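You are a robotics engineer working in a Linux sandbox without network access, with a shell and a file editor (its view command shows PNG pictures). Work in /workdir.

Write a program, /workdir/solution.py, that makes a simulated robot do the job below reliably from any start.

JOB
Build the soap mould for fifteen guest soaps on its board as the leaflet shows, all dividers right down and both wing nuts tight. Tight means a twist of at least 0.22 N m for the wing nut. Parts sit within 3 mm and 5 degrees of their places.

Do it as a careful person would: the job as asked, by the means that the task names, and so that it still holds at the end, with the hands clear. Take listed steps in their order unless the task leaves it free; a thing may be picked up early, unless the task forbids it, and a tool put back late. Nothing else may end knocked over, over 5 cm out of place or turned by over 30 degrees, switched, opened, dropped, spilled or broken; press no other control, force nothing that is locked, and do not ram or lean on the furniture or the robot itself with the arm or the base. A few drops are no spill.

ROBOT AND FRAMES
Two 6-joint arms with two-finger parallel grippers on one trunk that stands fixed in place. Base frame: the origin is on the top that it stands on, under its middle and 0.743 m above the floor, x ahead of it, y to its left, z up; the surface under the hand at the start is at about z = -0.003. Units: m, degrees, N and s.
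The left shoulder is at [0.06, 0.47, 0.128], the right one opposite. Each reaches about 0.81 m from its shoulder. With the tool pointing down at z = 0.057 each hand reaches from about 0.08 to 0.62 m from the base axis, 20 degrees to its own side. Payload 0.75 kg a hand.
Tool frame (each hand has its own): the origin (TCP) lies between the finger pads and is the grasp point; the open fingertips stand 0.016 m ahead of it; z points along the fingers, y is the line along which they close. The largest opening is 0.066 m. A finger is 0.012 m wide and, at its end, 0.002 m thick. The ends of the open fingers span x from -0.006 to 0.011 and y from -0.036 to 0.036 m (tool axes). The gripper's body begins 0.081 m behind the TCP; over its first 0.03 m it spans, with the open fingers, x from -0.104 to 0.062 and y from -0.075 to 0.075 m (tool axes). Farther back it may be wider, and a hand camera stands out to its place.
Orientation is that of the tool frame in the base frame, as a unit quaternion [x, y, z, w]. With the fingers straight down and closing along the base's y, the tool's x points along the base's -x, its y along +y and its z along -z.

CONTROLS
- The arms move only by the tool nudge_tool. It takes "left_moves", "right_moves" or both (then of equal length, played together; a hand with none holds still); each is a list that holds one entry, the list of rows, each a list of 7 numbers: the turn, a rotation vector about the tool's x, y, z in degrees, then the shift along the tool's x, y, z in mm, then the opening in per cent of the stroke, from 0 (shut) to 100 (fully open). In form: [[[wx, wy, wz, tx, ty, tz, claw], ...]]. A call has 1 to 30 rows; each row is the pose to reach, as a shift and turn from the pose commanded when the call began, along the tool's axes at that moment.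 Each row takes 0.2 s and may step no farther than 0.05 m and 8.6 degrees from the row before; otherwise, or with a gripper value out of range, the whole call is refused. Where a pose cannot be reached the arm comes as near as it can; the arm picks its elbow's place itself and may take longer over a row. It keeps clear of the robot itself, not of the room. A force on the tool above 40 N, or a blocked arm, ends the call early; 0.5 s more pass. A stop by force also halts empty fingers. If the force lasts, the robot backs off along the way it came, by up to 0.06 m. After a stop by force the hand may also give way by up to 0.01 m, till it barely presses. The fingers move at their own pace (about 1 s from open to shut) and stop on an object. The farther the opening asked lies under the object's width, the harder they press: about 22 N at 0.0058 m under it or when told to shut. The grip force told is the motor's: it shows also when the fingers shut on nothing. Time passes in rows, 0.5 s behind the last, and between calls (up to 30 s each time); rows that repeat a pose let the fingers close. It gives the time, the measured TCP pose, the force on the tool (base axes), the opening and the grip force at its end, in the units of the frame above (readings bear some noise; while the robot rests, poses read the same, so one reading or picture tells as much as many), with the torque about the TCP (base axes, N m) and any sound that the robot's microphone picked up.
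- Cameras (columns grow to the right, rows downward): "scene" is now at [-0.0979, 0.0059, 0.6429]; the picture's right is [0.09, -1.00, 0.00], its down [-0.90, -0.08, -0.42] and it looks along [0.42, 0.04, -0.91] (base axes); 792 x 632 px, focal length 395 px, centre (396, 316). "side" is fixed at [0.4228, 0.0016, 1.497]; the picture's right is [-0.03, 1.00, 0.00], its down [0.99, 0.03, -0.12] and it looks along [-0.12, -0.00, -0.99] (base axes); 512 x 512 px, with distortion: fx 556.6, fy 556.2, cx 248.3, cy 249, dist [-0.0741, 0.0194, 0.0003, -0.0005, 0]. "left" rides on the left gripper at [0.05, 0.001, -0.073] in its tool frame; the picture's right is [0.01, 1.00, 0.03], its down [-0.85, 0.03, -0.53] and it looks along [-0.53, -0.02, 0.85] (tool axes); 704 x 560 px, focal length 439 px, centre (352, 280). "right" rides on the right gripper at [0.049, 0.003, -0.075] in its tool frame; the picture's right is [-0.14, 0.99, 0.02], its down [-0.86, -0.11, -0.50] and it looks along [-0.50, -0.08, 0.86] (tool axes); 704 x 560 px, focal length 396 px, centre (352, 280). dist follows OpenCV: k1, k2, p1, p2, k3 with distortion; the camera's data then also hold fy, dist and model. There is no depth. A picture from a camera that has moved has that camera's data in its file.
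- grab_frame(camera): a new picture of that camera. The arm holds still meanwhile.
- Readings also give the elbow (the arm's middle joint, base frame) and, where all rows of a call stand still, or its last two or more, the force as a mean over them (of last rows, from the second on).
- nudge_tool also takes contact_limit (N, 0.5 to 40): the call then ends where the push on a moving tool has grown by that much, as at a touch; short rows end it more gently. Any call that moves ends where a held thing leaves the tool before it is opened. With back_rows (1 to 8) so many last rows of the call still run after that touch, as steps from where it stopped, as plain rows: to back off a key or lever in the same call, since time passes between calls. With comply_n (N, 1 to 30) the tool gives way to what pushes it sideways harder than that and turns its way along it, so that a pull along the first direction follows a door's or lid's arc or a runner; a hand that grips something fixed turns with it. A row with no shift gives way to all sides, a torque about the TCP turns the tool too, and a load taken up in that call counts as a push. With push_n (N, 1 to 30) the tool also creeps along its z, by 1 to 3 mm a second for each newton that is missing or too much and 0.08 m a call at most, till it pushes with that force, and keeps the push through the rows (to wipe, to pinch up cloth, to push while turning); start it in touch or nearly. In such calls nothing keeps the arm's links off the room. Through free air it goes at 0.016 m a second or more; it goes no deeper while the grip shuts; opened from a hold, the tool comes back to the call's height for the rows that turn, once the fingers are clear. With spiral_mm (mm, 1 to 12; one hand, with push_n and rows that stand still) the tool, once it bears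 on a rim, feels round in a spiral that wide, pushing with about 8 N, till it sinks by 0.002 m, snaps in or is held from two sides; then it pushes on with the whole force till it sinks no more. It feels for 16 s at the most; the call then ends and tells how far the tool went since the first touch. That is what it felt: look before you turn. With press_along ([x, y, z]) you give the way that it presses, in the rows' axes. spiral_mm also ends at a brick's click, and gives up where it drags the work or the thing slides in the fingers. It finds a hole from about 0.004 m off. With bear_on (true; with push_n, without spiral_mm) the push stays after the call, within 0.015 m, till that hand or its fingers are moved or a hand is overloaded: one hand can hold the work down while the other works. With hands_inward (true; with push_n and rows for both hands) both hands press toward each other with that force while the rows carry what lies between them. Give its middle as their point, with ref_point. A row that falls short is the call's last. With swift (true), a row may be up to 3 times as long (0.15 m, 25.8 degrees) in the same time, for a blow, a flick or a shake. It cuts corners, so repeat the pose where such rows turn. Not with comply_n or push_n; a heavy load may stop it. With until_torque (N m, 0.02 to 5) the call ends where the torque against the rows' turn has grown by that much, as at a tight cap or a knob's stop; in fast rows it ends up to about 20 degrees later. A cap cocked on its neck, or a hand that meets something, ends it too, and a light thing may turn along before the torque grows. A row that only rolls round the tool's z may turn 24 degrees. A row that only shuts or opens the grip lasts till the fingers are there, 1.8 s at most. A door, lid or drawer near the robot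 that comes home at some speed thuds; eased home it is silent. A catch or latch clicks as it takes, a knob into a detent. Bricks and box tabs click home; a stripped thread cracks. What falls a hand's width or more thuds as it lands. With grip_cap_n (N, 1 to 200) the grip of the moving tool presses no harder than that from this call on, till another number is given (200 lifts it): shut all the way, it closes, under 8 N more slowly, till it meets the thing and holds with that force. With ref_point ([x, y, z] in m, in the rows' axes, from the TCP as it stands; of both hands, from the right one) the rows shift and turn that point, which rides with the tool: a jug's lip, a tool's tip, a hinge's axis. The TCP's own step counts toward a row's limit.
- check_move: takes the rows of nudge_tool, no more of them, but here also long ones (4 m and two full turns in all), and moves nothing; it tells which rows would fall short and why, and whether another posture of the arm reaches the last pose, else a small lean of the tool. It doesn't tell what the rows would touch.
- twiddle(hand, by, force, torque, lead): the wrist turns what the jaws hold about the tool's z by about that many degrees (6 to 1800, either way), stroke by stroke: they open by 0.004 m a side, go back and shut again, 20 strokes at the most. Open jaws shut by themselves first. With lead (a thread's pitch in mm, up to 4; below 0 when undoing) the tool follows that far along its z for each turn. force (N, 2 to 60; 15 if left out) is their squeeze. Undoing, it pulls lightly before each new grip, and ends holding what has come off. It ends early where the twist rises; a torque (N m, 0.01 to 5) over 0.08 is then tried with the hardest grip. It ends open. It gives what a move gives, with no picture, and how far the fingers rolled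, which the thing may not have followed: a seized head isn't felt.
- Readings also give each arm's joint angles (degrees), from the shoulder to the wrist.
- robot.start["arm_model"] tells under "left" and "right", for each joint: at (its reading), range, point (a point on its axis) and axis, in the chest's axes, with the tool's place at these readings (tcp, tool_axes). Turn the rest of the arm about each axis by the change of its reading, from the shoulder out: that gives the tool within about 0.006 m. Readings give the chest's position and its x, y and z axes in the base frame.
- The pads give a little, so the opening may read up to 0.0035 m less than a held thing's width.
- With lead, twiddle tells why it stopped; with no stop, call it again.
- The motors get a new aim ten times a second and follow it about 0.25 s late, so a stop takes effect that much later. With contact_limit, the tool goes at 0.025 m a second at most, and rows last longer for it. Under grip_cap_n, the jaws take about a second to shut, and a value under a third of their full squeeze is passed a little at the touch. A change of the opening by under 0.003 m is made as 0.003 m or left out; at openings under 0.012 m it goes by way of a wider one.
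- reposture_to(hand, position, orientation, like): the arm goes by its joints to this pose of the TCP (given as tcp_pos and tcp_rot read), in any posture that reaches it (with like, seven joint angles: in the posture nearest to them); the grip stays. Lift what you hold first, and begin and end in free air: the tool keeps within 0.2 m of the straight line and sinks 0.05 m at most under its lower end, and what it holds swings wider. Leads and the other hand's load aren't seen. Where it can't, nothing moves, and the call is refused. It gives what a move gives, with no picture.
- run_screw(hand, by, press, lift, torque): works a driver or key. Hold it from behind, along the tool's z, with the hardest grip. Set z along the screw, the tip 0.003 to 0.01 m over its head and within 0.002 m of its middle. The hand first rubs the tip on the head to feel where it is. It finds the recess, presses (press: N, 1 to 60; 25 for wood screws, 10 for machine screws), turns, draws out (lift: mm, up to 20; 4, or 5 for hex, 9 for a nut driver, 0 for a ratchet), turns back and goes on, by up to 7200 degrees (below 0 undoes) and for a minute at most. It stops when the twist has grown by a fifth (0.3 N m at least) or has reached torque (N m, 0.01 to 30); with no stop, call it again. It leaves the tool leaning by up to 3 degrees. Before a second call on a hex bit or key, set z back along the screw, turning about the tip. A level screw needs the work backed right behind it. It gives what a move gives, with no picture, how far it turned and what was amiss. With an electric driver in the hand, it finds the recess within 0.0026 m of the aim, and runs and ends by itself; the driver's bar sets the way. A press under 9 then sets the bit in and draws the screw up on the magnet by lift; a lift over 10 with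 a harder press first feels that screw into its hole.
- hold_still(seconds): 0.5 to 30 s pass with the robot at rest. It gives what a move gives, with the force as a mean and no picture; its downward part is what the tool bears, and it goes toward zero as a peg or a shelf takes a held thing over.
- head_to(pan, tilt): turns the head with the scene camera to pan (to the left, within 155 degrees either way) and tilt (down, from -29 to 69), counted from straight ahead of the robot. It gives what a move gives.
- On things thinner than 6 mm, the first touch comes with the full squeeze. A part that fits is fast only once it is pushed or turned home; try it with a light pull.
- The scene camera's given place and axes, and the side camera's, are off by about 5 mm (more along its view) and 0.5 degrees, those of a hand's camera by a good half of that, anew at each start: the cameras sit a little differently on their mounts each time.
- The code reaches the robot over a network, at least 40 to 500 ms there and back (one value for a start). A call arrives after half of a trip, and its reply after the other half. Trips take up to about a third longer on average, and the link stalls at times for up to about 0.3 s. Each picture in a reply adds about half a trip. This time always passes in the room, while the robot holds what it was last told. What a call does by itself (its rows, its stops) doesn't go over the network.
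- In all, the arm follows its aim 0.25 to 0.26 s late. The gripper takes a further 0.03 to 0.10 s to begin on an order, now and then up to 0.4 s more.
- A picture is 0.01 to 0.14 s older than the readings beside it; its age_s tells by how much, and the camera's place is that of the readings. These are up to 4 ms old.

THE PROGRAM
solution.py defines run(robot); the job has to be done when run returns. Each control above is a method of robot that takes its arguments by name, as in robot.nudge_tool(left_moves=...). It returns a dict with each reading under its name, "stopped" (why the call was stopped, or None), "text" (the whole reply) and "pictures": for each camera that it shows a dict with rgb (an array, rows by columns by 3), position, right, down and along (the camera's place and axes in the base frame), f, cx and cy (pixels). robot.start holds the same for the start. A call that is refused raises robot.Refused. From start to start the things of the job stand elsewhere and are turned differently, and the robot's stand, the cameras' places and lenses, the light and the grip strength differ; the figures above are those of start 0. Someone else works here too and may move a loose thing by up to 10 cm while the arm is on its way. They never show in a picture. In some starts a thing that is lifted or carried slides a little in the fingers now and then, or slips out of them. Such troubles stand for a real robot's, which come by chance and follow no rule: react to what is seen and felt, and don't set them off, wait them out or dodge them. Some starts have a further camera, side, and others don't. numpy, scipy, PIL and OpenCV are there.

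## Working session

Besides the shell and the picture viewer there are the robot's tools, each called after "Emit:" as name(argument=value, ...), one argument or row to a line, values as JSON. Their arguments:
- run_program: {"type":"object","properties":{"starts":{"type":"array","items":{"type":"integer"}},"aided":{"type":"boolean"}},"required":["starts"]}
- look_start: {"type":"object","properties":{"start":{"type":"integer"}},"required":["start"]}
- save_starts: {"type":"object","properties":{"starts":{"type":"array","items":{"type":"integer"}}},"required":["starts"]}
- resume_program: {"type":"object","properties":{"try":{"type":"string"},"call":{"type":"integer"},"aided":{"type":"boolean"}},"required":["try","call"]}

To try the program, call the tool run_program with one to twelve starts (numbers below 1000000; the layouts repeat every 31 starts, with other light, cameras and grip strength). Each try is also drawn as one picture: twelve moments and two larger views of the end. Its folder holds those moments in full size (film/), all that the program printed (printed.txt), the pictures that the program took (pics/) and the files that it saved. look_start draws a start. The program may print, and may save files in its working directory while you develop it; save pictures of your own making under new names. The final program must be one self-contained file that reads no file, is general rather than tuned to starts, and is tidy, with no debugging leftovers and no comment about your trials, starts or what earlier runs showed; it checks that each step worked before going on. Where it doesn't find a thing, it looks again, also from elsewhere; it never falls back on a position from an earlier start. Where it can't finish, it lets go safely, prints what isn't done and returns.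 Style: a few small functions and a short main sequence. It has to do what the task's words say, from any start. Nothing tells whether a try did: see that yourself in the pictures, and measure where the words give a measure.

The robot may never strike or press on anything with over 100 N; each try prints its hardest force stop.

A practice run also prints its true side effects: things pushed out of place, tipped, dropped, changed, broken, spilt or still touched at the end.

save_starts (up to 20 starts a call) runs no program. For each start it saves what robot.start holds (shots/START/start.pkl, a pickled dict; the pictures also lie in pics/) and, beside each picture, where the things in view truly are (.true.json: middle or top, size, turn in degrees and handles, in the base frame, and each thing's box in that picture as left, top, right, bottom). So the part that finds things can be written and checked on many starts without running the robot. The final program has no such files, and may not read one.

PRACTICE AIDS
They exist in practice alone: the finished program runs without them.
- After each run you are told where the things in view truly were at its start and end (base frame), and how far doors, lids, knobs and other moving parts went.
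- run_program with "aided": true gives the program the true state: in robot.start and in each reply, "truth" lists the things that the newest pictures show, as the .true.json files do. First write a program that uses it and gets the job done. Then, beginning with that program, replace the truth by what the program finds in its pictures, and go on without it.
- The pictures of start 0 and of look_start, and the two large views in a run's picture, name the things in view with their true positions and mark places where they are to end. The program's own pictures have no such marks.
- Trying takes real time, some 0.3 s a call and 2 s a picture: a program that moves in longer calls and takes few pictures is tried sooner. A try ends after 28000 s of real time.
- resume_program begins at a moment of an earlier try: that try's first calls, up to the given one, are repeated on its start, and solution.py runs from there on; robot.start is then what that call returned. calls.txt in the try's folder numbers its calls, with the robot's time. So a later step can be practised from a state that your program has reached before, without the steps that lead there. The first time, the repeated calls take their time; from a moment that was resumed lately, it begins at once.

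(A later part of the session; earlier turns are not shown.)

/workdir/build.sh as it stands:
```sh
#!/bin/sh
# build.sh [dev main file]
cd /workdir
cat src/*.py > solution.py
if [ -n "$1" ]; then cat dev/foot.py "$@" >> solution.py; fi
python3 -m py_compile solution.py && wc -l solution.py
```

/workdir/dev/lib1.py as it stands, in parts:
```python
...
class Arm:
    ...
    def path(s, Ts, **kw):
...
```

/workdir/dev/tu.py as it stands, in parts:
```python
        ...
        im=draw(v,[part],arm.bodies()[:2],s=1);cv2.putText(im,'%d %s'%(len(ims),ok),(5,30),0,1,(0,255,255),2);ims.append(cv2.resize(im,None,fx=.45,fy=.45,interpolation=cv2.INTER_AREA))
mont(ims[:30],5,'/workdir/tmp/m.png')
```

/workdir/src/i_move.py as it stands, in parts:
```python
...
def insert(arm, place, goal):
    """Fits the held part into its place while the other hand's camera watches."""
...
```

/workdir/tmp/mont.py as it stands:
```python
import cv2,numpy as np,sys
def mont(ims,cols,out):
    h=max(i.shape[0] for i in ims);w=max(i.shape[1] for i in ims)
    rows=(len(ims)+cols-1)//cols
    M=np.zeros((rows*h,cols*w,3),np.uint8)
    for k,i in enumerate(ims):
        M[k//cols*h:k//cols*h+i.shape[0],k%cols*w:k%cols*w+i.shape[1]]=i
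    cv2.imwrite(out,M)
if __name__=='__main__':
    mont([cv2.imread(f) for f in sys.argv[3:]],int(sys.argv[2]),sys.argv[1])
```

Emit:
run_program(
  starts=[1000,1001,1002,1003,1004,1005,1006,1007,1008,1009,1010,1011],
)

```text
start 1000: the program ran to its end; ended at 3107 s after 1474 calls; force stops 0; side effects: none; picture: runs/049_start1000/film.png
truly, at the start (base frame, m): long wall middle [0.294, 0.274, 0.014], turned 13.0 degrees; end wall middle [0.441, 0.117, 0.014], turned -139.0 degrees; long wall middle [0.346, 0.348, 0.014], turned -176.0 degrees; end wall middle [0.462, -0.081, 0.014], turned 46.0 degrees; long divider middle [0.351, -0.163, 0.022], turned 8.0 degrees; long divider middle [0.356, -0.199, 0.022], turned 8.0 degrees; short divider middle [0.362, -0.235, 0.022], turned 8.0 degrees; short divider middle [0.371, -0.27, 0.022], turned 9.0 degrees; short divider middle [0.372, -0.306, 0.022], turned 8.0 degrees; short divider middle [0.377, -0.342, 0.022], turned 8.0 degrees; clamp bar middle [0.373, 0.412, 0.002], turned -69.0 degrees; clamp bar middle [0.297, 0.485, 0.002], turned -89.0 degrees; wing nut middle [0.098, 0.346, -0.001], turned 50.0 degrees; wing nut middle [0.25, 0.406, -0.001], turned 42.0 degrees; leaflet middle [0.625, 0.103, 0.124], turned -82.0 degrees; cornflower jar middle [0.669, -0.291, 0.048], turned -126.0 degrees
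truly, at the end (base frame, m): long wall middle [0.36, 0.066, 0.03], turned -82.0 degrees; end wall middle [0.279, 0.167, 0.03], turned 8.0 degrees; long wall middle [0.229, 0.047, 0.03], turned 98.0 degrees; end wall middle [0.311, -0.054, 0.03], turned -172.0 degrees; long divider middle [0.314, 0.059, 0.034], turned -82.0 degrees; long divider middle [0.276, 0.054, 0.034], turned 98.0 degrees; short divider middle [0.286, 0.121, 0.034], turned -172.0 degrees; short divider middle [0.292, 0.078, 0.034], turned 8.0 degrees; short divider middle [0.298, 0.035, 0.034], turned -172.0 degrees; short divider middle [0.304, -0.007, 0.034], turned 8.0 degrees; clamp bar middle [0.313, -0.069, 0.054], turned 98.0 degrees; clamp bar middle [0.277, 0.182, 0.054], turned 98.0 degrees; wing nut middle [0.313, -0.07, 0.075], turned 178.0 degrees; wing nut middle [0.277, 0.181, 0.075], turned -25.0 degrees
The mould is built and both wing nuts are tight.

start 1001: the program ran to its end; ended at 2866 s after 1748 calls; force stops 1, the hardest at 40 N; side effects: none; picture: runs/049_start1001/film.png
truly, at the start (base frame, m): long wall middle [0.219, 0.333, 0.019], turned 14.0 degrees; end wall middle [0.455, -0.127, 0.019], turned -114.0 degrees; long wall middle [0.459, 0.105, 0.019], turned -1.0 degrees; end wall middle [0.379, -0.341, 0.019], turned 32.0 degrees; long divider middle [0.301, -0.399, 0.026], turned -7.0 degrees; long divider middle [0.296, -0.434, 0.026], turned -7.0 degrees; short divider middle [0.292, -0.47, 0.026], turned -7.0 degrees; short divider middle [0.288, -0.506, 0.026], turned -7.0 degrees; short divider middle [0.283, -0.541, 0.026], turned -7.0 degrees; short divider middle [0.279, -0.577, 0.026], turned -7.0 degrees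; clamp bar middle [0.407, 0.158, 0.007], turned -94.0 degrees; clamp bar middle [0.438, 0.236, 0.007], turned 107.0 degrees; wing nut middle [0.261, 0.043, 0.003], turned -151.0 degrees; wing nut middle [0.261, 0.186, 0.003], turned 108.0 degrees; leaflet middle [0.614, -0.235, 0.129], turned -96.0 degrees
truly, at the end (base frame, m): long wall middle [0.238, -0.164, 0.035], turned 83.0 degrees; end wall middle [0.318, -0.061, 0.035], turned -7.0 degrees; long wall middle [0.369, -0.18, 0.035], turned -97.0 degrees; end wall middle [0.29, -0.284, 0.035], turned 173.0 degrees; long divider middle [0.323, -0.174, 0.038], turned 83.0 degrees; long divider middle [0.285, -0.17, 0.038], turned 83.0 degrees; short divider middle [0.312, -0.108, 0.038], turned -8.0 degrees; short divider middle [0.307, -0.151, 0.038], turned -8.0 degrees; short divider middle [0.302, -0.193, 0.038], turned -7.0 degrees; short divider middle [0.296, -0.236, 0.038], turned -7.0 degrees; clamp bar middle [0.287, -0.299, 0.059], turned -97.0 degrees; clamp bar middle [0.32, -0.046, 0.059], turned -97.0 degrees; wing nut middle [0.288, -0.298, 0.079], turned -50.0 degrees; wing nut middle [0.319, -0.046, 0.079], turned -47.0 degrees; cornflower jar middle [0.562, -0.61, 0.053], turned -92.0 degrees; leaflet middle [0.614, -0.235, 0.129], turned -96.0 degrees
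Trying again: stopped in row 4 (left hand): the force on the tool passed its limit at 40 N (the readings are from after the stop); the commanded pose is now the measured one.
The mould is built and both wing nuts are tight.

start 1002: the program ran to its end; ended at 2481 s after 1561 calls; force stops 0; side effects: none; picture: runs/049_start1002/film.png
truly, at the start (base frame, m): long wall middle [0.281, 0.217, 0.022], turned 11.0 degrees; end wall middle [0.444, 0.058, 0.022], turned -86.0 degrees; long wall middle [0.461, 0.309, 0.022], turned -5.0 degrees; end wall middle [0.441, -0.133, 0.022], turned 129.0 degrees; long divider middle [0.323, -0.215, 0.03], turned 4.0 degrees; long divider middle [0.325, -0.25, 0.03], turned 4.0 degrees; short divider middle [0.328, -0.286, 0.03], turned 4.0 degrees; short divider middle [0.33, -0.322, 0.03], turned 4.0 degrees; short divider middle [0.327, -0.357, 0.03], turned 4.0 degrees; short divider middle [0.335, -0.394, 0.03], turned 4.0 degrees; clamp bar middle [0.272, 0.505, 0.01], turned 98.0 degrees; clamp bar middle [0.31, 0.413, 0.01], turned -75.0 degrees; wing nut middle [0.037, 0.319, 0.007], turned -72.0 degrees; wing nut middle [0.278, 0.273, 0.007], turned 69.0 degrees; leaflet middle [0.588, -0.029, 0.132], turned -84.0 degrees; cornflower jar middle [0.695, -0.381, 0.056], turned -48.0 degrees
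truly, at the end (base frame, m): long wall middle [0.349, 0.013, 0.038], turned -86.0 degrees; end wall middle [0.275, 0.12, 0.038], turned 4.0 degrees; long wall middle [0.216, 0.004, 0.038], turned 94.0 degrees; end wall middle [0.29, -0.103, 0.038], turned -176.0 degrees; long divider middle [0.302, 0.01, 0.042], turned 94.0 degrees; long divider middle [0.263, 0.007, 0.042], turned -86.0 degrees; short divider middle [0.278, 0.073, 0.042], turned 4.0 degrees; short divider middle [0.281, 0.03, 0.042], turned 4.0 degrees; short divider middle [0.284, -0.013, 0.042], turned -176.0 degrees; short divider middle [0.287, -0.055, 0.042], turned 4.0 degrees; clamp bar middle [0.274, 0.135, 0.062], turned -86.0 degrees; clamp bar middle [0.292, -0.119, 0.062], turned -86.0 degrees; wing nut middle [0.274, 0.135, 0.083], turned -45.0 degrees; wing nut middle [0.291, -0.118, 0.083], turned -6.0 degrees
The mould is built and both wing nuts are tight.

start 1003: the program ran to its end; ended at 2791 s after 1449 calls; force stops 0; side effects: none; picture: runs/049_start1003/film.png
truly, at the start (base frame, m): long wall middle [0.397, 0.214, 0.016], turned -5.0 degrees; end wall middle [0.47, -0.168, 0.016], turned 99.0 degrees; long wall middle [0.315, 0.278, 0.016], turned -7.0 degrees; end wall middle [0.491, 0.053, 0.016], turned 81.0 degrees; long divider middle [0.33, -0.229, 0.024], turned -6.0 degrees; long divider middle [0.327, -0.265, 0.024], turned -6.0 degrees; short divider middle [0.323, -0.301, 0.024], turned -6.0 degrees; short divider middle [0.319, -0.336, 0.024], turned -6.0 degrees; short divider middle [0.315, -0.372, 0.024], turned -6.0 degrees; short divider middle [0.311, -0.408, 0.024], turned -6.0 degrees; clamp bar middle [0.543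, 0.325, 0.004], turned -101.0 degrees; clamp bar middle [0.46, 0.461, 0.004], turned -169.0 degrees; wing nut middle [0.285, 0.392, 0.001], turned 130.0 degrees; wing nut middle [0.336, 0.452, 0.001], turned 141.0 degrees; leaflet middle [0.669, -0.029, 0.126], turned -99.0 degrees
truly, at the end (base frame, m): long wall middle [0.395, -0.009, 0.032], turned -96.0 degrees; end wall middle [0.317, -0.113, 0.032], turned 174.0 degrees; long wall middle [0.263, 0.005, 0.032], turned 84.0 degrees; end wall middle [0.341, 0.109, 0.032], turned -6.0 degrees; long divider middle [0.349, -0.004, 0.036], turned -96.0 degrees; long divider middle [0.31, 0.0, 0.036], turned 84.0 degrees; short divider middle [0.337, 0.062, 0.036], turned -7.0 degrees; short divider middle [0.332, 0.02, 0.036], turned 174.0 degrees; short divider middle [0.327, -0.023, 0.036], turned -7.0 degrees; short divider middle [0.323, -0.066, 0.036], turned -6.0 degrees; clamp bar middle [0.316, -0.129, 0.056], turned 84.0 degrees; clamp bar middle [0.342, 0.124, 0.056], turned -97.0 degrees; wing nut middle [0.316, -0.129, 0.077], turned 144.0 degrees; wing nut middle [0.343, 0.124, 0.077], turned 135.0 degrees; cornflower jar middle [0.6, -0.453, 0.05], turned -124.0 degrees; soap flake jar middle [0.651, -0.569, 0.05], turned -96.0 degrees
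Trying again: the part has not stayed down in its place.
Trying again: the part is no longer in the hand.
Trying again: the part is no longer in the hand.
The mould is built and both wing nuts are tight.

start 1004: the program ran to its end; ended at 2792 s after 1571 calls; force stops 0; side effects: none; picture: runs/049_start1004/film.png
truly, at the start (base frame, m): long wall middle [0.304, 0.228, 0.02], turned 12.0 degrees; end wall middle [0.418, 0.086, 0.02], turned 97.0 degrees; long wall middle [0.325, 0.297, 0.02], turned 7.0 degrees; end wall middle [0.482, -0.096, 0.02], turned 71.0 degrees; long divider middle [0.384, -0.204, 0.028], turned 8.0 degrees; long divider middle [0.389, -0.24, 0.028], turned 8.0 degrees; short divider middle [0.394, -0.275, 0.028], turned 8.0 degrees; short divider middle [0.399, -0.311, 0.028], turned 8.0 degrees; short divider middle [0.405, -0.346, 0.028], turned 8.0 degrees; short divider middle [0.41, -0.382, 0.028], turned 8.0 degrees; clamp bar middle [0.303, 0.354, 0.008], turned -85.0 degrees; clamp bar middle [0.322, 0.472, 0.008], turned 61.0 degrees; wing nut middle [0.059, 0.241, 0.004], turned -13.0 degrees; wing nut middle [0.069, 0.338, 0.004], turned 102.0 degrees; leaflet middle [0.684, -0.012, 0.13], turned -81.0 degrees
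truly, at the end (base frame, m): long wall middle [0.392, 0.025, 0.036], turned -82.0 degrees; end wall middle [0.309, 0.127, 0.036], turned 8.0 degrees; long wall middle [0.261, 0.006, 0.036], turned 98.0 degrees; end wall middle [0.343, -0.095, 0.036], turned -172.0 degrees; long divider middle [0.346, 0.019, 0.04], turned 99.0 degrees; long divider middle [0.307, 0.013, 0.04], turned -81.0 degrees; short divider middle [0.317, 0.08, 0.04], turned 8.0 degrees; short divider middle [0.323, 0.037, 0.04], turned 8.0 degrees; short divider middle [0.33, -0.005, 0.04], turned 9.0 degrees; short divider middle [0.336, -0.047, 0.04], turned -172.0 degrees; clamp bar middle [0.345, -0.11, 0.06], turned -81.0 degrees; clamp bar middle [0.307, 0.141, 0.06], turned 99.0 degrees; wing nut middle [0.345, -0.111, 0.081], turned -25.0 degrees; wing nut middle [0.308, 0.141, 0.081], turned 134.0 degrees
The mould is built and both wing nuts are tight.

start 1005: the program ran to its end; ended at 3074 s after 1474 calls; force stops 0; side effects: none; picture: runs/049_start1005/film.png
truly, at the start (base frame, m): long wall middle [0.223, 0.179, 0.015], turned 21.0 degrees; end wall middle [0.557, -0.254, 0.015], turned -59.0 degrees; long wall middle [0.225, 0.237, 0.015], turned -164.0 degrees; end wall middle [0.426, 0.03, 0.015], turned -89.0 degrees; long divider middle [0.375, -0.244, 0.023], turned 14.0 degrees; long divider middle [0.383, -0.279, 0.023], turned 14.0 degrees; short divider middle [0.392, -0.314, 0.023], turned 14.0 degrees; short divider middle [0.401, -0.349, 0.023], turned 14.0 degrees; short divider middle [0.384, -0.391, 0.023], turned 14.0 degrees; short divider middle [0.418, -0.418, 0.023], turned 14.0 degrees; clamp bar middle [-0.012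, 0.256, 0.003], turned 167.0 degrees; clamp bar middle [0.376, 0.406, 0.003], turned -48.0 degrees; wing nut middle [0.169, 0.33, 0.0], turned -174.0 degrees; wing nut middle [0.051, 0.257, 0.0], turned -79.0 degrees; leaflet middle [0.628, 0.052, 0.125], turned -75.0 degrees
truly, at the end (base frame, m): long wall middle [0.36, -0.016, 0.031], turned -76.0 degrees; end wall middle [0.324, -0.141, 0.031], turned -166.0 degrees; long wall middle [0.232, -0.048, 0.031], turned 104.0 degrees; end wall middle [0.268, 0.077, 0.031], turned 14.0 degrees; long divider middle [0.315, -0.027, 0.035], turned 104.0 degrees; long divider middle [0.277, -0.036, 0.035], turned -76.0 degrees; short divider middle [0.28, 0.031, 0.035], turned -166.0 degrees; short divider middle [0.291, -0.01, 0.035], turned -166.0 degrees; short divider middle [0.301, -0.052, 0.035], turned 14.0 degrees; short divider middle [0.312, -0.094, 0.035], turned 14.0 degrees; clamp bar middle [0.327, -0.155, 0.055], turned -75.0 degrees; clamp bar middle [0.265, 0.092, 0.055], turned -76.0 degrees; wing nut middle [0.327, -0.155, 0.076], turned 156.0 degrees; wing nut middle [0.265, 0.092, 0.076], turned -177.0 degrees
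Trying again: the part is no longer where it was.
The mould is built and both wing nuts are tight.

start 1006: the program ran to its end; ended at 3155 s after 1558 calls; force stops 0; side effects: none; picture: runs/049_start1006/film.png
truly, at the start (base frame, m): long wall middle [0.319, 0.161, 0.02], turned -10.0 degrees; end wall middle [0.508, 0.075, 0.02], turned 93.0 degrees; long wall middle [0.411, 0.245, 0.02], turned -7.0 degrees; end wall middle [0.484, -0.16, 0.02], turned -84.0 degrees; long divider middle [0.341, -0.265, 0.028], turned -2.0 degrees; long divider middle [0.34, -0.301, 0.028], turned -2.0 degrees; short divider middle [0.338, -0.337, 0.028], turned -2.0 degrees; short divider middle [0.337, -0.373, 0.028], turned -2.0 degrees; short divider middle [0.328, -0.409, 0.028], turned -3.0 degrees; short divider middle [0.334, -0.445, 0.028], turned -2.0 degrees; clamp bar middle [0.358, 0.477, 0.008], turned -74.0 degrees; clamp bar middle [0.479, 0.37, 0.008], turned -87.0 degrees; wing nut middle [0.216, 0.278, 0.005], turned 103.0 degrees; wing nut middle [0.176, 0.358, 0.005], turned -32.0 degrees; leaflet middle [0.646, -0.066, 0.13], turned -85.0 degrees
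truly, at the end (base frame, m): long wall middle [0.392, -0.041, 0.036], turned -92.0 degrees; end wall middle [0.331, 0.074, 0.036], turned -2.0 degrees; long wall middle [0.26, -0.036, 0.036], turned 88.0 degrees; end wall middle [0.322, -0.15, 0.036], turned 178.0 degrees; long divider middle [0.346, -0.039, 0.04], turned -92.0 degrees; long divider middle [0.307, -0.037, 0.04], turned -92.0 degrees; short divider middle [0.329, 0.027, 0.04], turned 177.0 degrees; short divider middle [0.327, -0.016, 0.04], turned -2.0 degrees; short divider middle [0.325, -0.059, 0.04], turned -3.0 degrees; short divider middle [0.324, -0.102, 0.04], turned -3.0 degrees; clamp bar middle [0.331, 0.088, 0.06], turned 87.0 degrees; clamp bar middle [0.321, -0.165, 0.06], turned -92.0 degrees; wing nut middle [0.32, -0.166, 0.081], turned 134.0 degrees; wing nut middle [0.331, 0.088, 0.081], turned -53.0 degrees; cornflower jar middle [0.652, -0.421, 0.054], turned -68.0 degrees
The mould is built and both wing nuts are tight.

start 1007: the program ran to its end; ended at 3024 s after 1481 calls; force stops 0; side effects: none; picture: runs/049_start1007/film.png
truly, at the start (base frame, m): long wall middle [0.366, 0.243, 0.021], turned -19.0 degrees; end wall middle [0.267, 0.405, 0.021], turned 45.0 degrees; long wall middle [0.183, 0.414, 0.021], turned -90.0 degrees; end wall middle [0.44, -0.088, 0.021], turned 53.0 degrees; long divider middle [0.336, -0.172, 0.029], turned -3.0 degrees; long divider middle [0.334, -0.208, 0.029], turned -3.0 degrees; short divider middle [0.332, -0.244, 0.029], turned -3.0 degrees; short divider middle [0.317, -0.279, 0.029], turned -4.0 degrees; short divider middle [0.327, -0.316, 0.029], turned -3.0 degrees; short divider middle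 [0.325, -0.352, 0.029], turned -3.0 degrees; clamp bar middle [0.453, 0.38, 0.009], turned 65.0 degrees; clamp bar middle [0.506, 0.52, 0.009], turned 82.0 degrees; wing nut middle [0.326, 0.398, 0.006], turned 129.0 degrees; wing nut middle [0.249, 0.528, 0.006], turned -177.0 degrees; cornflower jar middle [0.599, -0.382, 0.055], turned -106.0 degrees; soap flake jar middle [0.682, -0.5, 0.055], turned -146.0 degrees
truly, at the end (base frame, m): long wall middle [0.39, 0.05, 0.037], turned -93.0 degrees; end wall middle [0.331, 0.166, 0.037], turned -3.0 degrees; long wall middle [0.258, 0.058, 0.037], turned 87.0 degrees; end wall middle [0.317, -0.058, 0.037], turned 177.0 degrees; long divider middle [0.344, 0.054, 0.041], turned -94.0 degrees; long divider middle [0.305, 0.056, 0.041], turned -94.0 degrees; short divider middle [0.328, 0.119, 0.041], turned -4.0 degrees; short divider middle [0.326, 0.076, 0.041], turned 177.0 degrees; short divider middle [0.323, 0.033, 0.041], turned -4.0 degrees; short divider middle [0.32, -0.009, 0.041], turned -3.0 degrees; clamp bar middle [0.317, -0.073, 0.061], turned 87.0 degrees; clamp bar middle [0.331, 0.181, 0.061], turned 86.0 degrees; wing nut middle [0.317, -0.073, 0.082], turned 135.0 degrees; wing nut middle [0.331, 0.181, 0.082], turned 141.0 degrees; cornflower jar middle [0.599, -0.382, 0.055], turned -106.0 degrees
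The mould is built and both wing nuts are tight.

start 1008: the program ran to its end; ended at 2708 s after 1794 calls; force stops 1, the hardest at 49 N; side effects: none; picture: runs/049_start1008/film.png
truly, at the start (base frame, m): long wall middle [0.206, 0.14, 0.015], turned -150.0 degrees; end wall middle [0.138, -0.055, 0.015], turned 74.0 degrees; long wall middle [0.297, 0.27, 0.015], turned 26.0 degrees; end wall middle [0.391, -0.011, 0.015], turned 97.0 degrees; long divider middle [0.339, -0.261, 0.023], turned 13.0 degrees; long divider middle [0.347, -0.296, 0.023], turned 13.0 degrees; short divider middle [0.355, -0.331, 0.023], turned 13.0 degrees; short divider middle [0.363, -0.367, 0.023], turned 13.0 degrees; short divider middle [0.37, -0.402, 0.023], turned 13.0 degrees; short divider middle [0.378, -0.437, 0.023], turned 13.0 degrees; clamp bar middle [0.284, 0.337, 0.003], turned -74.0 degrees; clamp bar middle [0.07, 0.351, 0.003], turned -88.0 degrees; wing nut middle [0.076, 0.219, 0.0], turned 60.0 degrees; wing nut middle [0.222, 0.496, 0.0], turned -28.0 degrees; leaflet middle [0.605, 0.009, 0.126], turned -77.0 degrees; cornflower jar middle [0.685, -0.325, 0.049], turned -54.0 degrees
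truly, at the end (base frame, m): long wall middle [0.33, -0.032, 0.031], turned -77.0 degrees; end wall middle [0.241, 0.062, 0.031], turned 13.0 degrees; long wall middle [0.201, -0.061, 0.031], turned 103.0 degrees; end wall middle [0.29, -0.156, 0.031], turned -167.0 degrees; long divider middle [0.285, -0.042, 0.035], turned 103.0 degrees; long divider middle [0.247, -0.051, 0.035], turned 103.0 degrees; short divider middle [0.252, 0.017, 0.035], turned -167.0 degrees; short divider middle [0.261, -0.025, 0.035], turned -167.0 degrees; short divider middle [0.27, -0.067, 0.035], turned 13.0 degrees; short divider middle [0.28, -0.109, 0.035], turned 13.0 degrees; clamp bar middle [0.294, -0.172, 0.055], turned -78.0 degrees; clamp bar middle [0.238, 0.076, 0.055], turned -74.0 degrees; wing nut middle [0.293, -0.171, 0.076], turned -22.0 degrees; wing nut middle [0.238, 0.077, 0.076], turned -33.0 degrees
Trying again: stopped in row 3 (left hand): the force on the tool passed its limit at 49 N (the readings are from after the stop); the commanded pose is now the measured one.
The mould is built and both wing nuts are tight.

start 1009: the program ran to its end; ended at 2755 s after 1499 calls; force stops 0; side effects: none; picture: runs/049_start1009/film.png
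truly, at the start (base frame, m): long wall middle [0.37, 0.193, 0.021], turned -5.0 degrees; end wall middle [0.427, 0.085, 0.021], turned -122.0 degrees; long wall middle [0.415, 0.255, 0.021], turned -2.0 degrees; end wall middle [0.465, -0.095, 0.021], turned -39.0 degrees; long divider middle [0.324, -0.249, 0.028], turned 1.0 degrees; long divider middle [0.324, -0.285, 0.028], turned 1.0 degrees; short divider middle [0.325, -0.321, 0.028], turned 1.0 degrees; short divider middle [0.325, -0.357, 0.028], turned 1.0 degrees; short divider middle [0.326, -0.393, 0.028], turned 1.0 degrees; short divider middle [0.326, -0.429, 0.028], turned 1.0 degrees; clamp bar middle [0.284, 0.327, 0.009], turned -84.0 degrees; clamp bar middle [0.334, 0.492, 0.009], turned -161.0 degrees; wing nut middle [0.154, 0.195, 0.005], turned 145.0 degrees; wing nut middle [0.232, 0.379, 0.005], turned 20.0 degrees; leaflet middle [0.648, -0.103, 0.131], turned -89.0 degrees; cornflower jar middle [0.653, -0.412, 0.055], turned -69.0 degrees
truly, at the end (base frame, m): long wall middle [0.363, -0.023, 0.037], turned -89.0 degrees; end wall middle [0.296, 0.088, 0.037], turned 1.0 degrees; long wall middle [0.231, -0.025, 0.037], turned 91.0 degrees; end wall middle [0.298, -0.136, 0.037], turned -179.0 degrees; long divider middle [0.316, -0.023, 0.04], turned 91.0 degrees; long divider middle [0.277, -0.024, 0.04], turned 91.0 degrees; short divider middle [0.296, 0.041, 0.04], turned 1.0 degrees; short divider middle [0.297, -0.002, 0.04], turned 1.0 degrees; short divider middle [0.297, -0.045, 0.04], turned -179.0 degrees; short divider middle [0.298, -0.088, 0.04], turned -180.0 degrees; clamp bar middle [0.299, -0.151, 0.06], turned -90.0 degrees; clamp bar middle [0.295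, 0.103, 0.06], turned -89.0 degrees; wing nut middle [0.298, -0.152, 0.081], turned -39.0 degrees; wing nut middle [0.295, 0.102, 0.081], turned 152.0 degrees; cornflower jar middle [0.653, -0.412, 0.055], turned -69.0 degrees
The mould is built and both wing nuts are tight.

start 1010: the program ran to its end; ended at 2328 s after 957 calls; force stops 0; side effects: none; picture: runs/049_start1010/film.png
truly, at the start (base frame, m): long wall middle [0.183, -0.031, 0.018], turned -92.0 degrees; end wall middle [0.524, 0.189, 0.018], turned 81.0 degrees; long wall middle [0.12, 0.176, 0.018], turned -6.0 degrees; end wall middle [0.061, -0.179, 0.018], turned -169.0 degrees; long divider middle [0.293, -0.278, 0.026], turned -4.0 degrees; long divider middle [0.291, -0.314, 0.026], turned -4.0 degrees; short divider middle [0.288, -0.35, 0.026], turned -4.0 degrees; short divider middle [0.286, -0.386, 0.026], turned -4.0 degrees; short divider middle [0.283, -0.422, 0.026], turned -4.0 degrees; short divider middle [0.281, -0.458, 0.026], turned -4.0 degrees; clamp bar middle [0.399, 0.186, 0.006], turned -40.0 degrees; clamp bar middle [0.521, 0.402, 0.006], turned -69.0 degrees; wing nut middle [0.225, 0.23, 0.002], turned 100.0 degrees; wing nut middle [0.347, 0.299, 0.002], turned -73.0 degrees; cornflower jar middle [0.634, -0.447, 0.052], turned -36.0 degrees; soap flake jar middle [0.631, -0.615, 0.052], turned -165.0 degrees
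truly, at the end (base frame, m): long wall middle [0.218, -0.047, 0.034], turned 86.0 degrees; end wall middle [0.292, 0.061, 0.034], turned -4.0 degrees; long wall middle [0.35, -0.056, 0.034], turned -94.0 degrees; end wall middle [0.277, -0.163, 0.034], turned 176.0 degrees; long divider middle [0.304, -0.052, 0.038], turned 86.0 degrees; long divider middle [0.265, -0.05, 0.038], turned -94.0 degrees; short divider middle [0.289, 0.013, 0.038], turned -4.0 degrees; short divider middle [0.286, -0.03, 0.038], turned -4.0 degrees; short divider middle [0.283, -0.422, 0.026], turned -4.0 degrees; short divider middle [0.283, -0.072, 0.038], turned 176.0 degrees; clamp bar middle [0.399, 0.186, 0.006], turned -40.0 degrees; clamp bar middle [0.521, 0.402, 0.006], turned -69.0 degrees; wing nut middle [0.225, 0.23, 0.002], turned 100.0 degrees; wing nut middle [0.347, 0.299, 0.002], turned -73.0 degrees; cornflower jar middle [0.634, -0.447, 0.052], turned -36.0 degrees; soap flake jar middle [0.631, -0.615, 0.052], turned -165.0 degrees
Trying again: no hand can bring the short divider to its place.
Trying again: no hand can bring the short divider to its place.
Trying again: the part is no longer where it was.
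Trying again: no short divider is to be found.
Trying again: the part is no longer where it was.
Trying again: the part is no longer where it was.
Trying again: no short divider is to be found.
Trying again: the fingers did not close on the part.
Trying again: no short divider is to be found.
Trying again: the part is no longer where it was.
Given up: the fingers did not close on the part.
Not done: short divider, clamp bar, clamp bar, wing nut, wing nut

start 1011: the program ran to its end; ended at 4057 s after 2974 calls; force stops 1, the hardest at 40 N; side effects: none; picture: runs/049_start1011/film.png
truly, at the start (base frame, m): long wall middle [0.312, 0.259, 0.014], turned -9.0 degrees; end wall middle [0.467, -0.022, 0.014], turned -73.0 degrees; long wall middle [0.443, 0.277, 0.014], turned -21.0 degrees; end wall middle [0.433, -0.147, 0.014], turned -15.0 degrees; long divider middle [0.292, -0.192, 0.021], turned -9.0 degrees; long divider middle [0.263, -0.223, 0.021], turned -10.0 degrees; short divider middle [0.281, -0.263, 0.021], turned -9.0 degrees; short divider middle [0.275, -0.299, 0.021], turned -9.0 degrees; short divider middle [0.269, -0.334, 0.021], turned -9.0 degrees; short divider middle [0.263, -0.37, 0.021], turned -9.0 degrees; clamp bar middle [0.469, 0.353, 0.002], turned -100.0 degrees; clamp bar middle [0.541, 0.514, 0.002], turned 43.0 degrees; wing nut middle [0.184, 0.398, -0.002], turned -167.0 degrees; wing nut middle [0.325, 0.413, -0.002], turned 25.0 degrees; leaflet middle [0.63, -0.102, 0.124], turned -101.0 degrees; cornflower jar middle [0.566, -0.441, 0.048], turned -147.0 degrees
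truly, at the end (base frame, m): long wall middle [0.369, 0.023, 0.03], turned -99.0 degrees; end wall middle [0.322, 0.145, 0.03], turned -10.0 degrees; long wall middle [0.239, 0.045, 0.03], turned 81.0 degrees; end wall middle [0.286, -0.076, 0.03], turned 170.0 degrees; long divider middle [0.324, 0.032, 0.033], turned -99.0 degrees; long divider middle [0.285, 0.038, 0.033], turned 81.0 degrees; short divider middle [0.314, 0.099, 0.033], turned -9.0 degrees; short divider middle [0.308, 0.056, 0.033], turned 171.0 degrees; short divider middle [0.301, 0.014, 0.033], turned -9.0 degrees; short divider middle [0.294, -0.029, 0.033], turned -9.0 degrees; clamp bar middle [0.284, -0.092, 0.053], turned 80.0 degrees; clamp bar middle [0.325, 0.159, 0.054], turned -99.0 degrees; wing nut middle [0.361, -0.004, 0.062], turned 39.0 degrees; wing nut middle [0.283, -0.091, 0.074], turned 132.0 degrees; cornflower jar middle [0.566, -0.441, 0.048], turned -147.0 degrees; soap flake jar middle [0.594, -0.567, 0.048], turned -174.0 degrees
Trying again: a pose was out of reach.
Trying again: a pose was out of reach.
Trying again: a pose was out of reach.
Trying again: stopped in row 1 (left hand): the force on the tool passed its limit at 40 N (the readings are from after the stop); the commanded pose is now the measured one.
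Trying again: a pose was out of reach.
Trying again: no wing nut is to be found.
Trying again: no wing nut is to be found.
Trying again: no wing nut is to be found.
Trying again: no wing nut is to be found.
Trying again: no wing nut is to be found.
Given up: no wing nut is to be found.
Not done: wing nut
```

```bash
cd /workdir; ls runs/049_start1010 | head; head -5 runs/049_start1010/calls.txt | cut -c1-200; grep -n -i -E "reach|stopped" runs/049_start1011/calls.txt | grep -v check_move | cut -c1-260 | head; grep -n -i -E "stopped" runs/049_start1008/calls.txt runs/049_start1001/calls.txt | cut -c1-260; ls runs/049_start1010/pics/*.png | wc -l; ls runs/049_start1010/pics/*scene.png | head -5
```

```text
calls.txt
film
film.png
pics
printed.txt
solution.py
1 1.3 s reposture_to
2 2.4 s reposture_to
3 3.8 s head_to
4 4.1 s grab_frame
5 29.1 s nudge_tool
243
runs/049_start1010/pics/000_scene.png
runs/049_start1010/pics/004_scene.png
runs/049_start1010/pics/755_scene.png
runs/049_start1010/pics/851_scene.png
runs/049_start1010/pics/859_scene.png
```

```bash
cd /workdir; ls runs/049_start1010/pics/*.png | sed 's/.*\///; s/.png//' | awk -F_ '$1>715 && $1<900' | tr '\n' ' '; cat > dev/pp.py <<'EOF'
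"""pp.py run n... : plain pictures at or before calls n"""
import sys,glob,os,cv2
sys.path.insert(0,'/workdir/tmp')
from mont import mont
ims=[];S=float(os.environ.get('S',1))
for a in sys.argv[1:]:
    if '_' in a: F={int(os.path.basename(f).split('_')[0]):f for f in glob.glob('/workdir/runs/%03d_start%s/pics/*.png'%(int(a.split('_')[0]),a.split('_')[1]))};continue
    n=max(k for k in F if k<=int(a));im=cv2.resize(cv2.imread(F[n]),(704,560));cv2.putText(im,os.path.basename(F[n]),(5,25),0,.9,(0,255,255),2);ims.append(cv2.resize(im,None,fx=S,fy=S,interpolation=cv2.INTER_AREA))
mont(ims,min(len(ims),int(os.environ.get('C',2))),'/workdir/tmp/m.png')
EOF
echo; ls runs/049_start1011/pics/*.png | sed 's/.*\///; s/.png//' | sort -n | awk -F_ '$1>800 && $1<2600' | tr '\n' ' ' | sed 's/_left/l/g; s/_right/r/g; s/_scene/S/g'
```

```text
720_left 721_right 726_left 727_right 729_left 730_right 732_left 733_right 735_left 736_right 738_left 739_right 741_left 742_right 747_left 752_right 755_scene 757_right 768_right 803_right 815_left 816_right 819_left 820_right 822_left 823_right 825_left 826_right 828_left 829_right 831_left 832_right 834_left 835_right 837_left 838_right 842_left 848_right 851_scene 853_right 856_right 859_scene 861_left 864_scene 866_left 868_left 871_left 874_scene 876_left 879_scene 881_right 884_scene 886_right 889_scene 891_right 894_scene 896_right 899_scene 
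811l 812r 822l 823r 830l 831r 833l 834r 836l 837r 839l 840r 842l 843r 845l 846r 851l 854l 900l 911r 912l 922r 923l 929r 930l 932r 933l 935r 936l 939r 940l 947r 948l 950r 951l 953r 954l 958r 959l 969r 970l 972r 973l 975r 976l 980r 984l 986l 997r 998l 1003r 1004l 1007r 1008l 1010r 1011l 1013r 1014l 1016r 1017l 1021r 1025l 1096l 1105l 1108l 1125l 1136l 1155l 1160r 1172l 1173r 1178l 1179r 1186l 1187r 1189l 1190r 1194l 1200r 1202r 1368l 1422l 1433l 1484l 1494S 1496l 1831l 1844l 2295l 2304l 
```

```bash
cd /workdir; S=.5 C=4 python3 dev/pp.py 49_1010 752 755 757 768 848 851 853 856 49_1011 1422 1433 1484 1494 1496 1831 1844 2295
```

```text
(no output)
```

View /workdir/tmp/m.png

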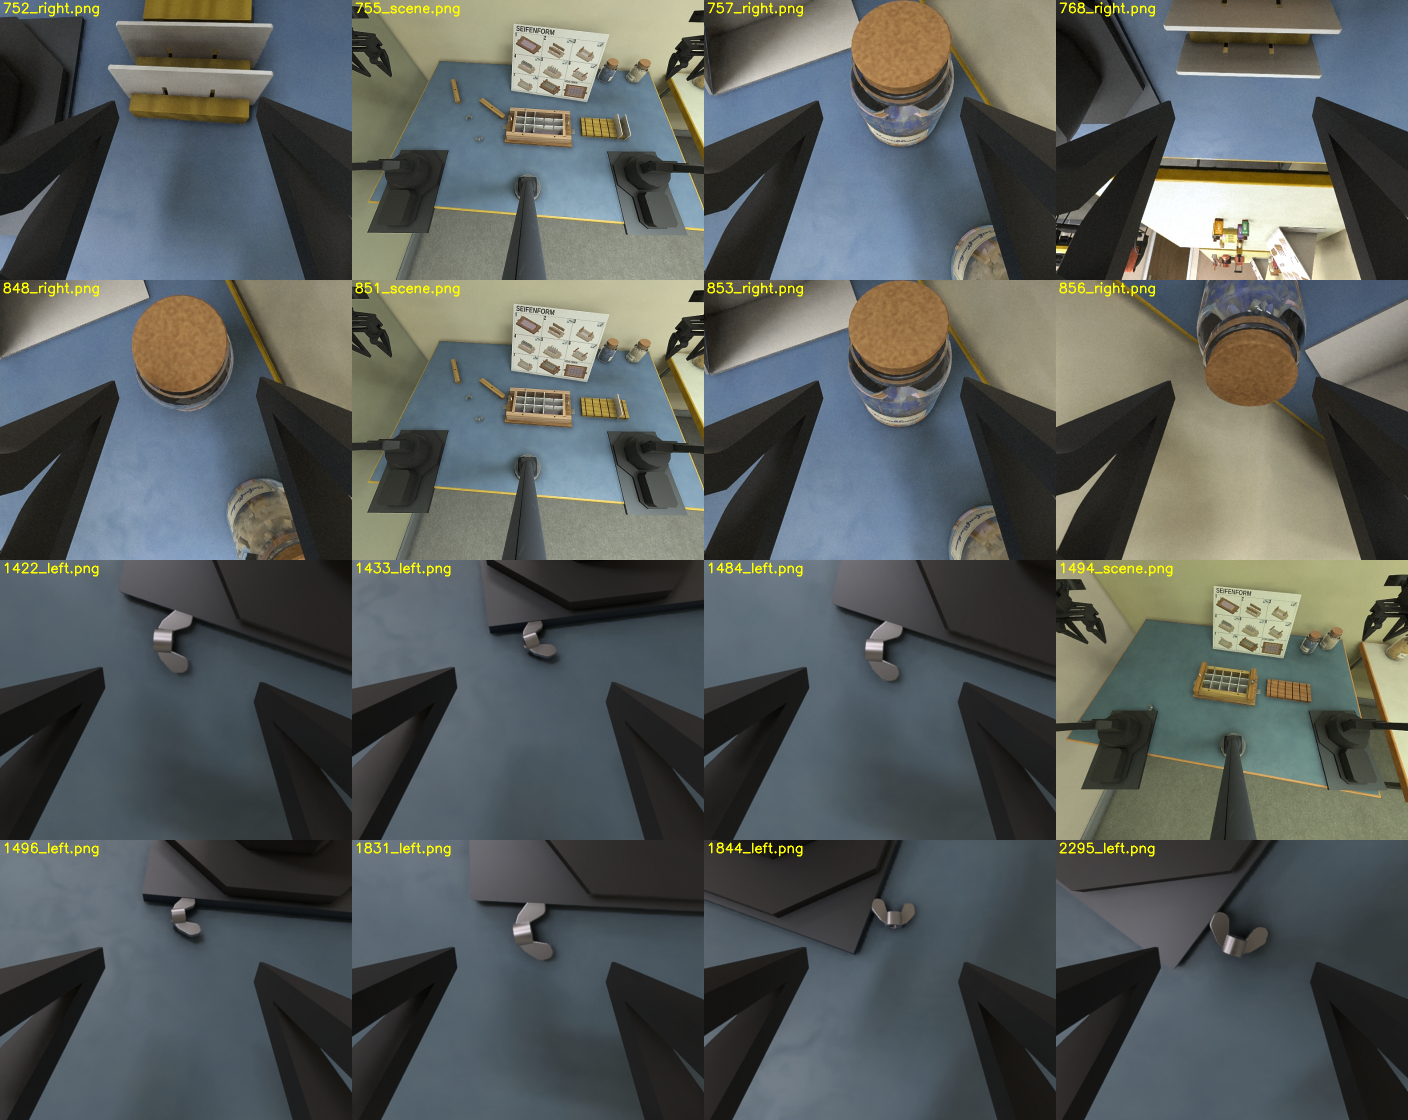

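```bash
cd /workdir; ./build.sh dev/m0.py; S=.4 C=5 python3 dev/pp.py 49_1011 $(ls runs/049_start1011/pics/*.png | sed 's/.*\///; s/_.*//' | sort -n | awk '$1>2295' | head -15)
```

```text
1873 solution.py
```

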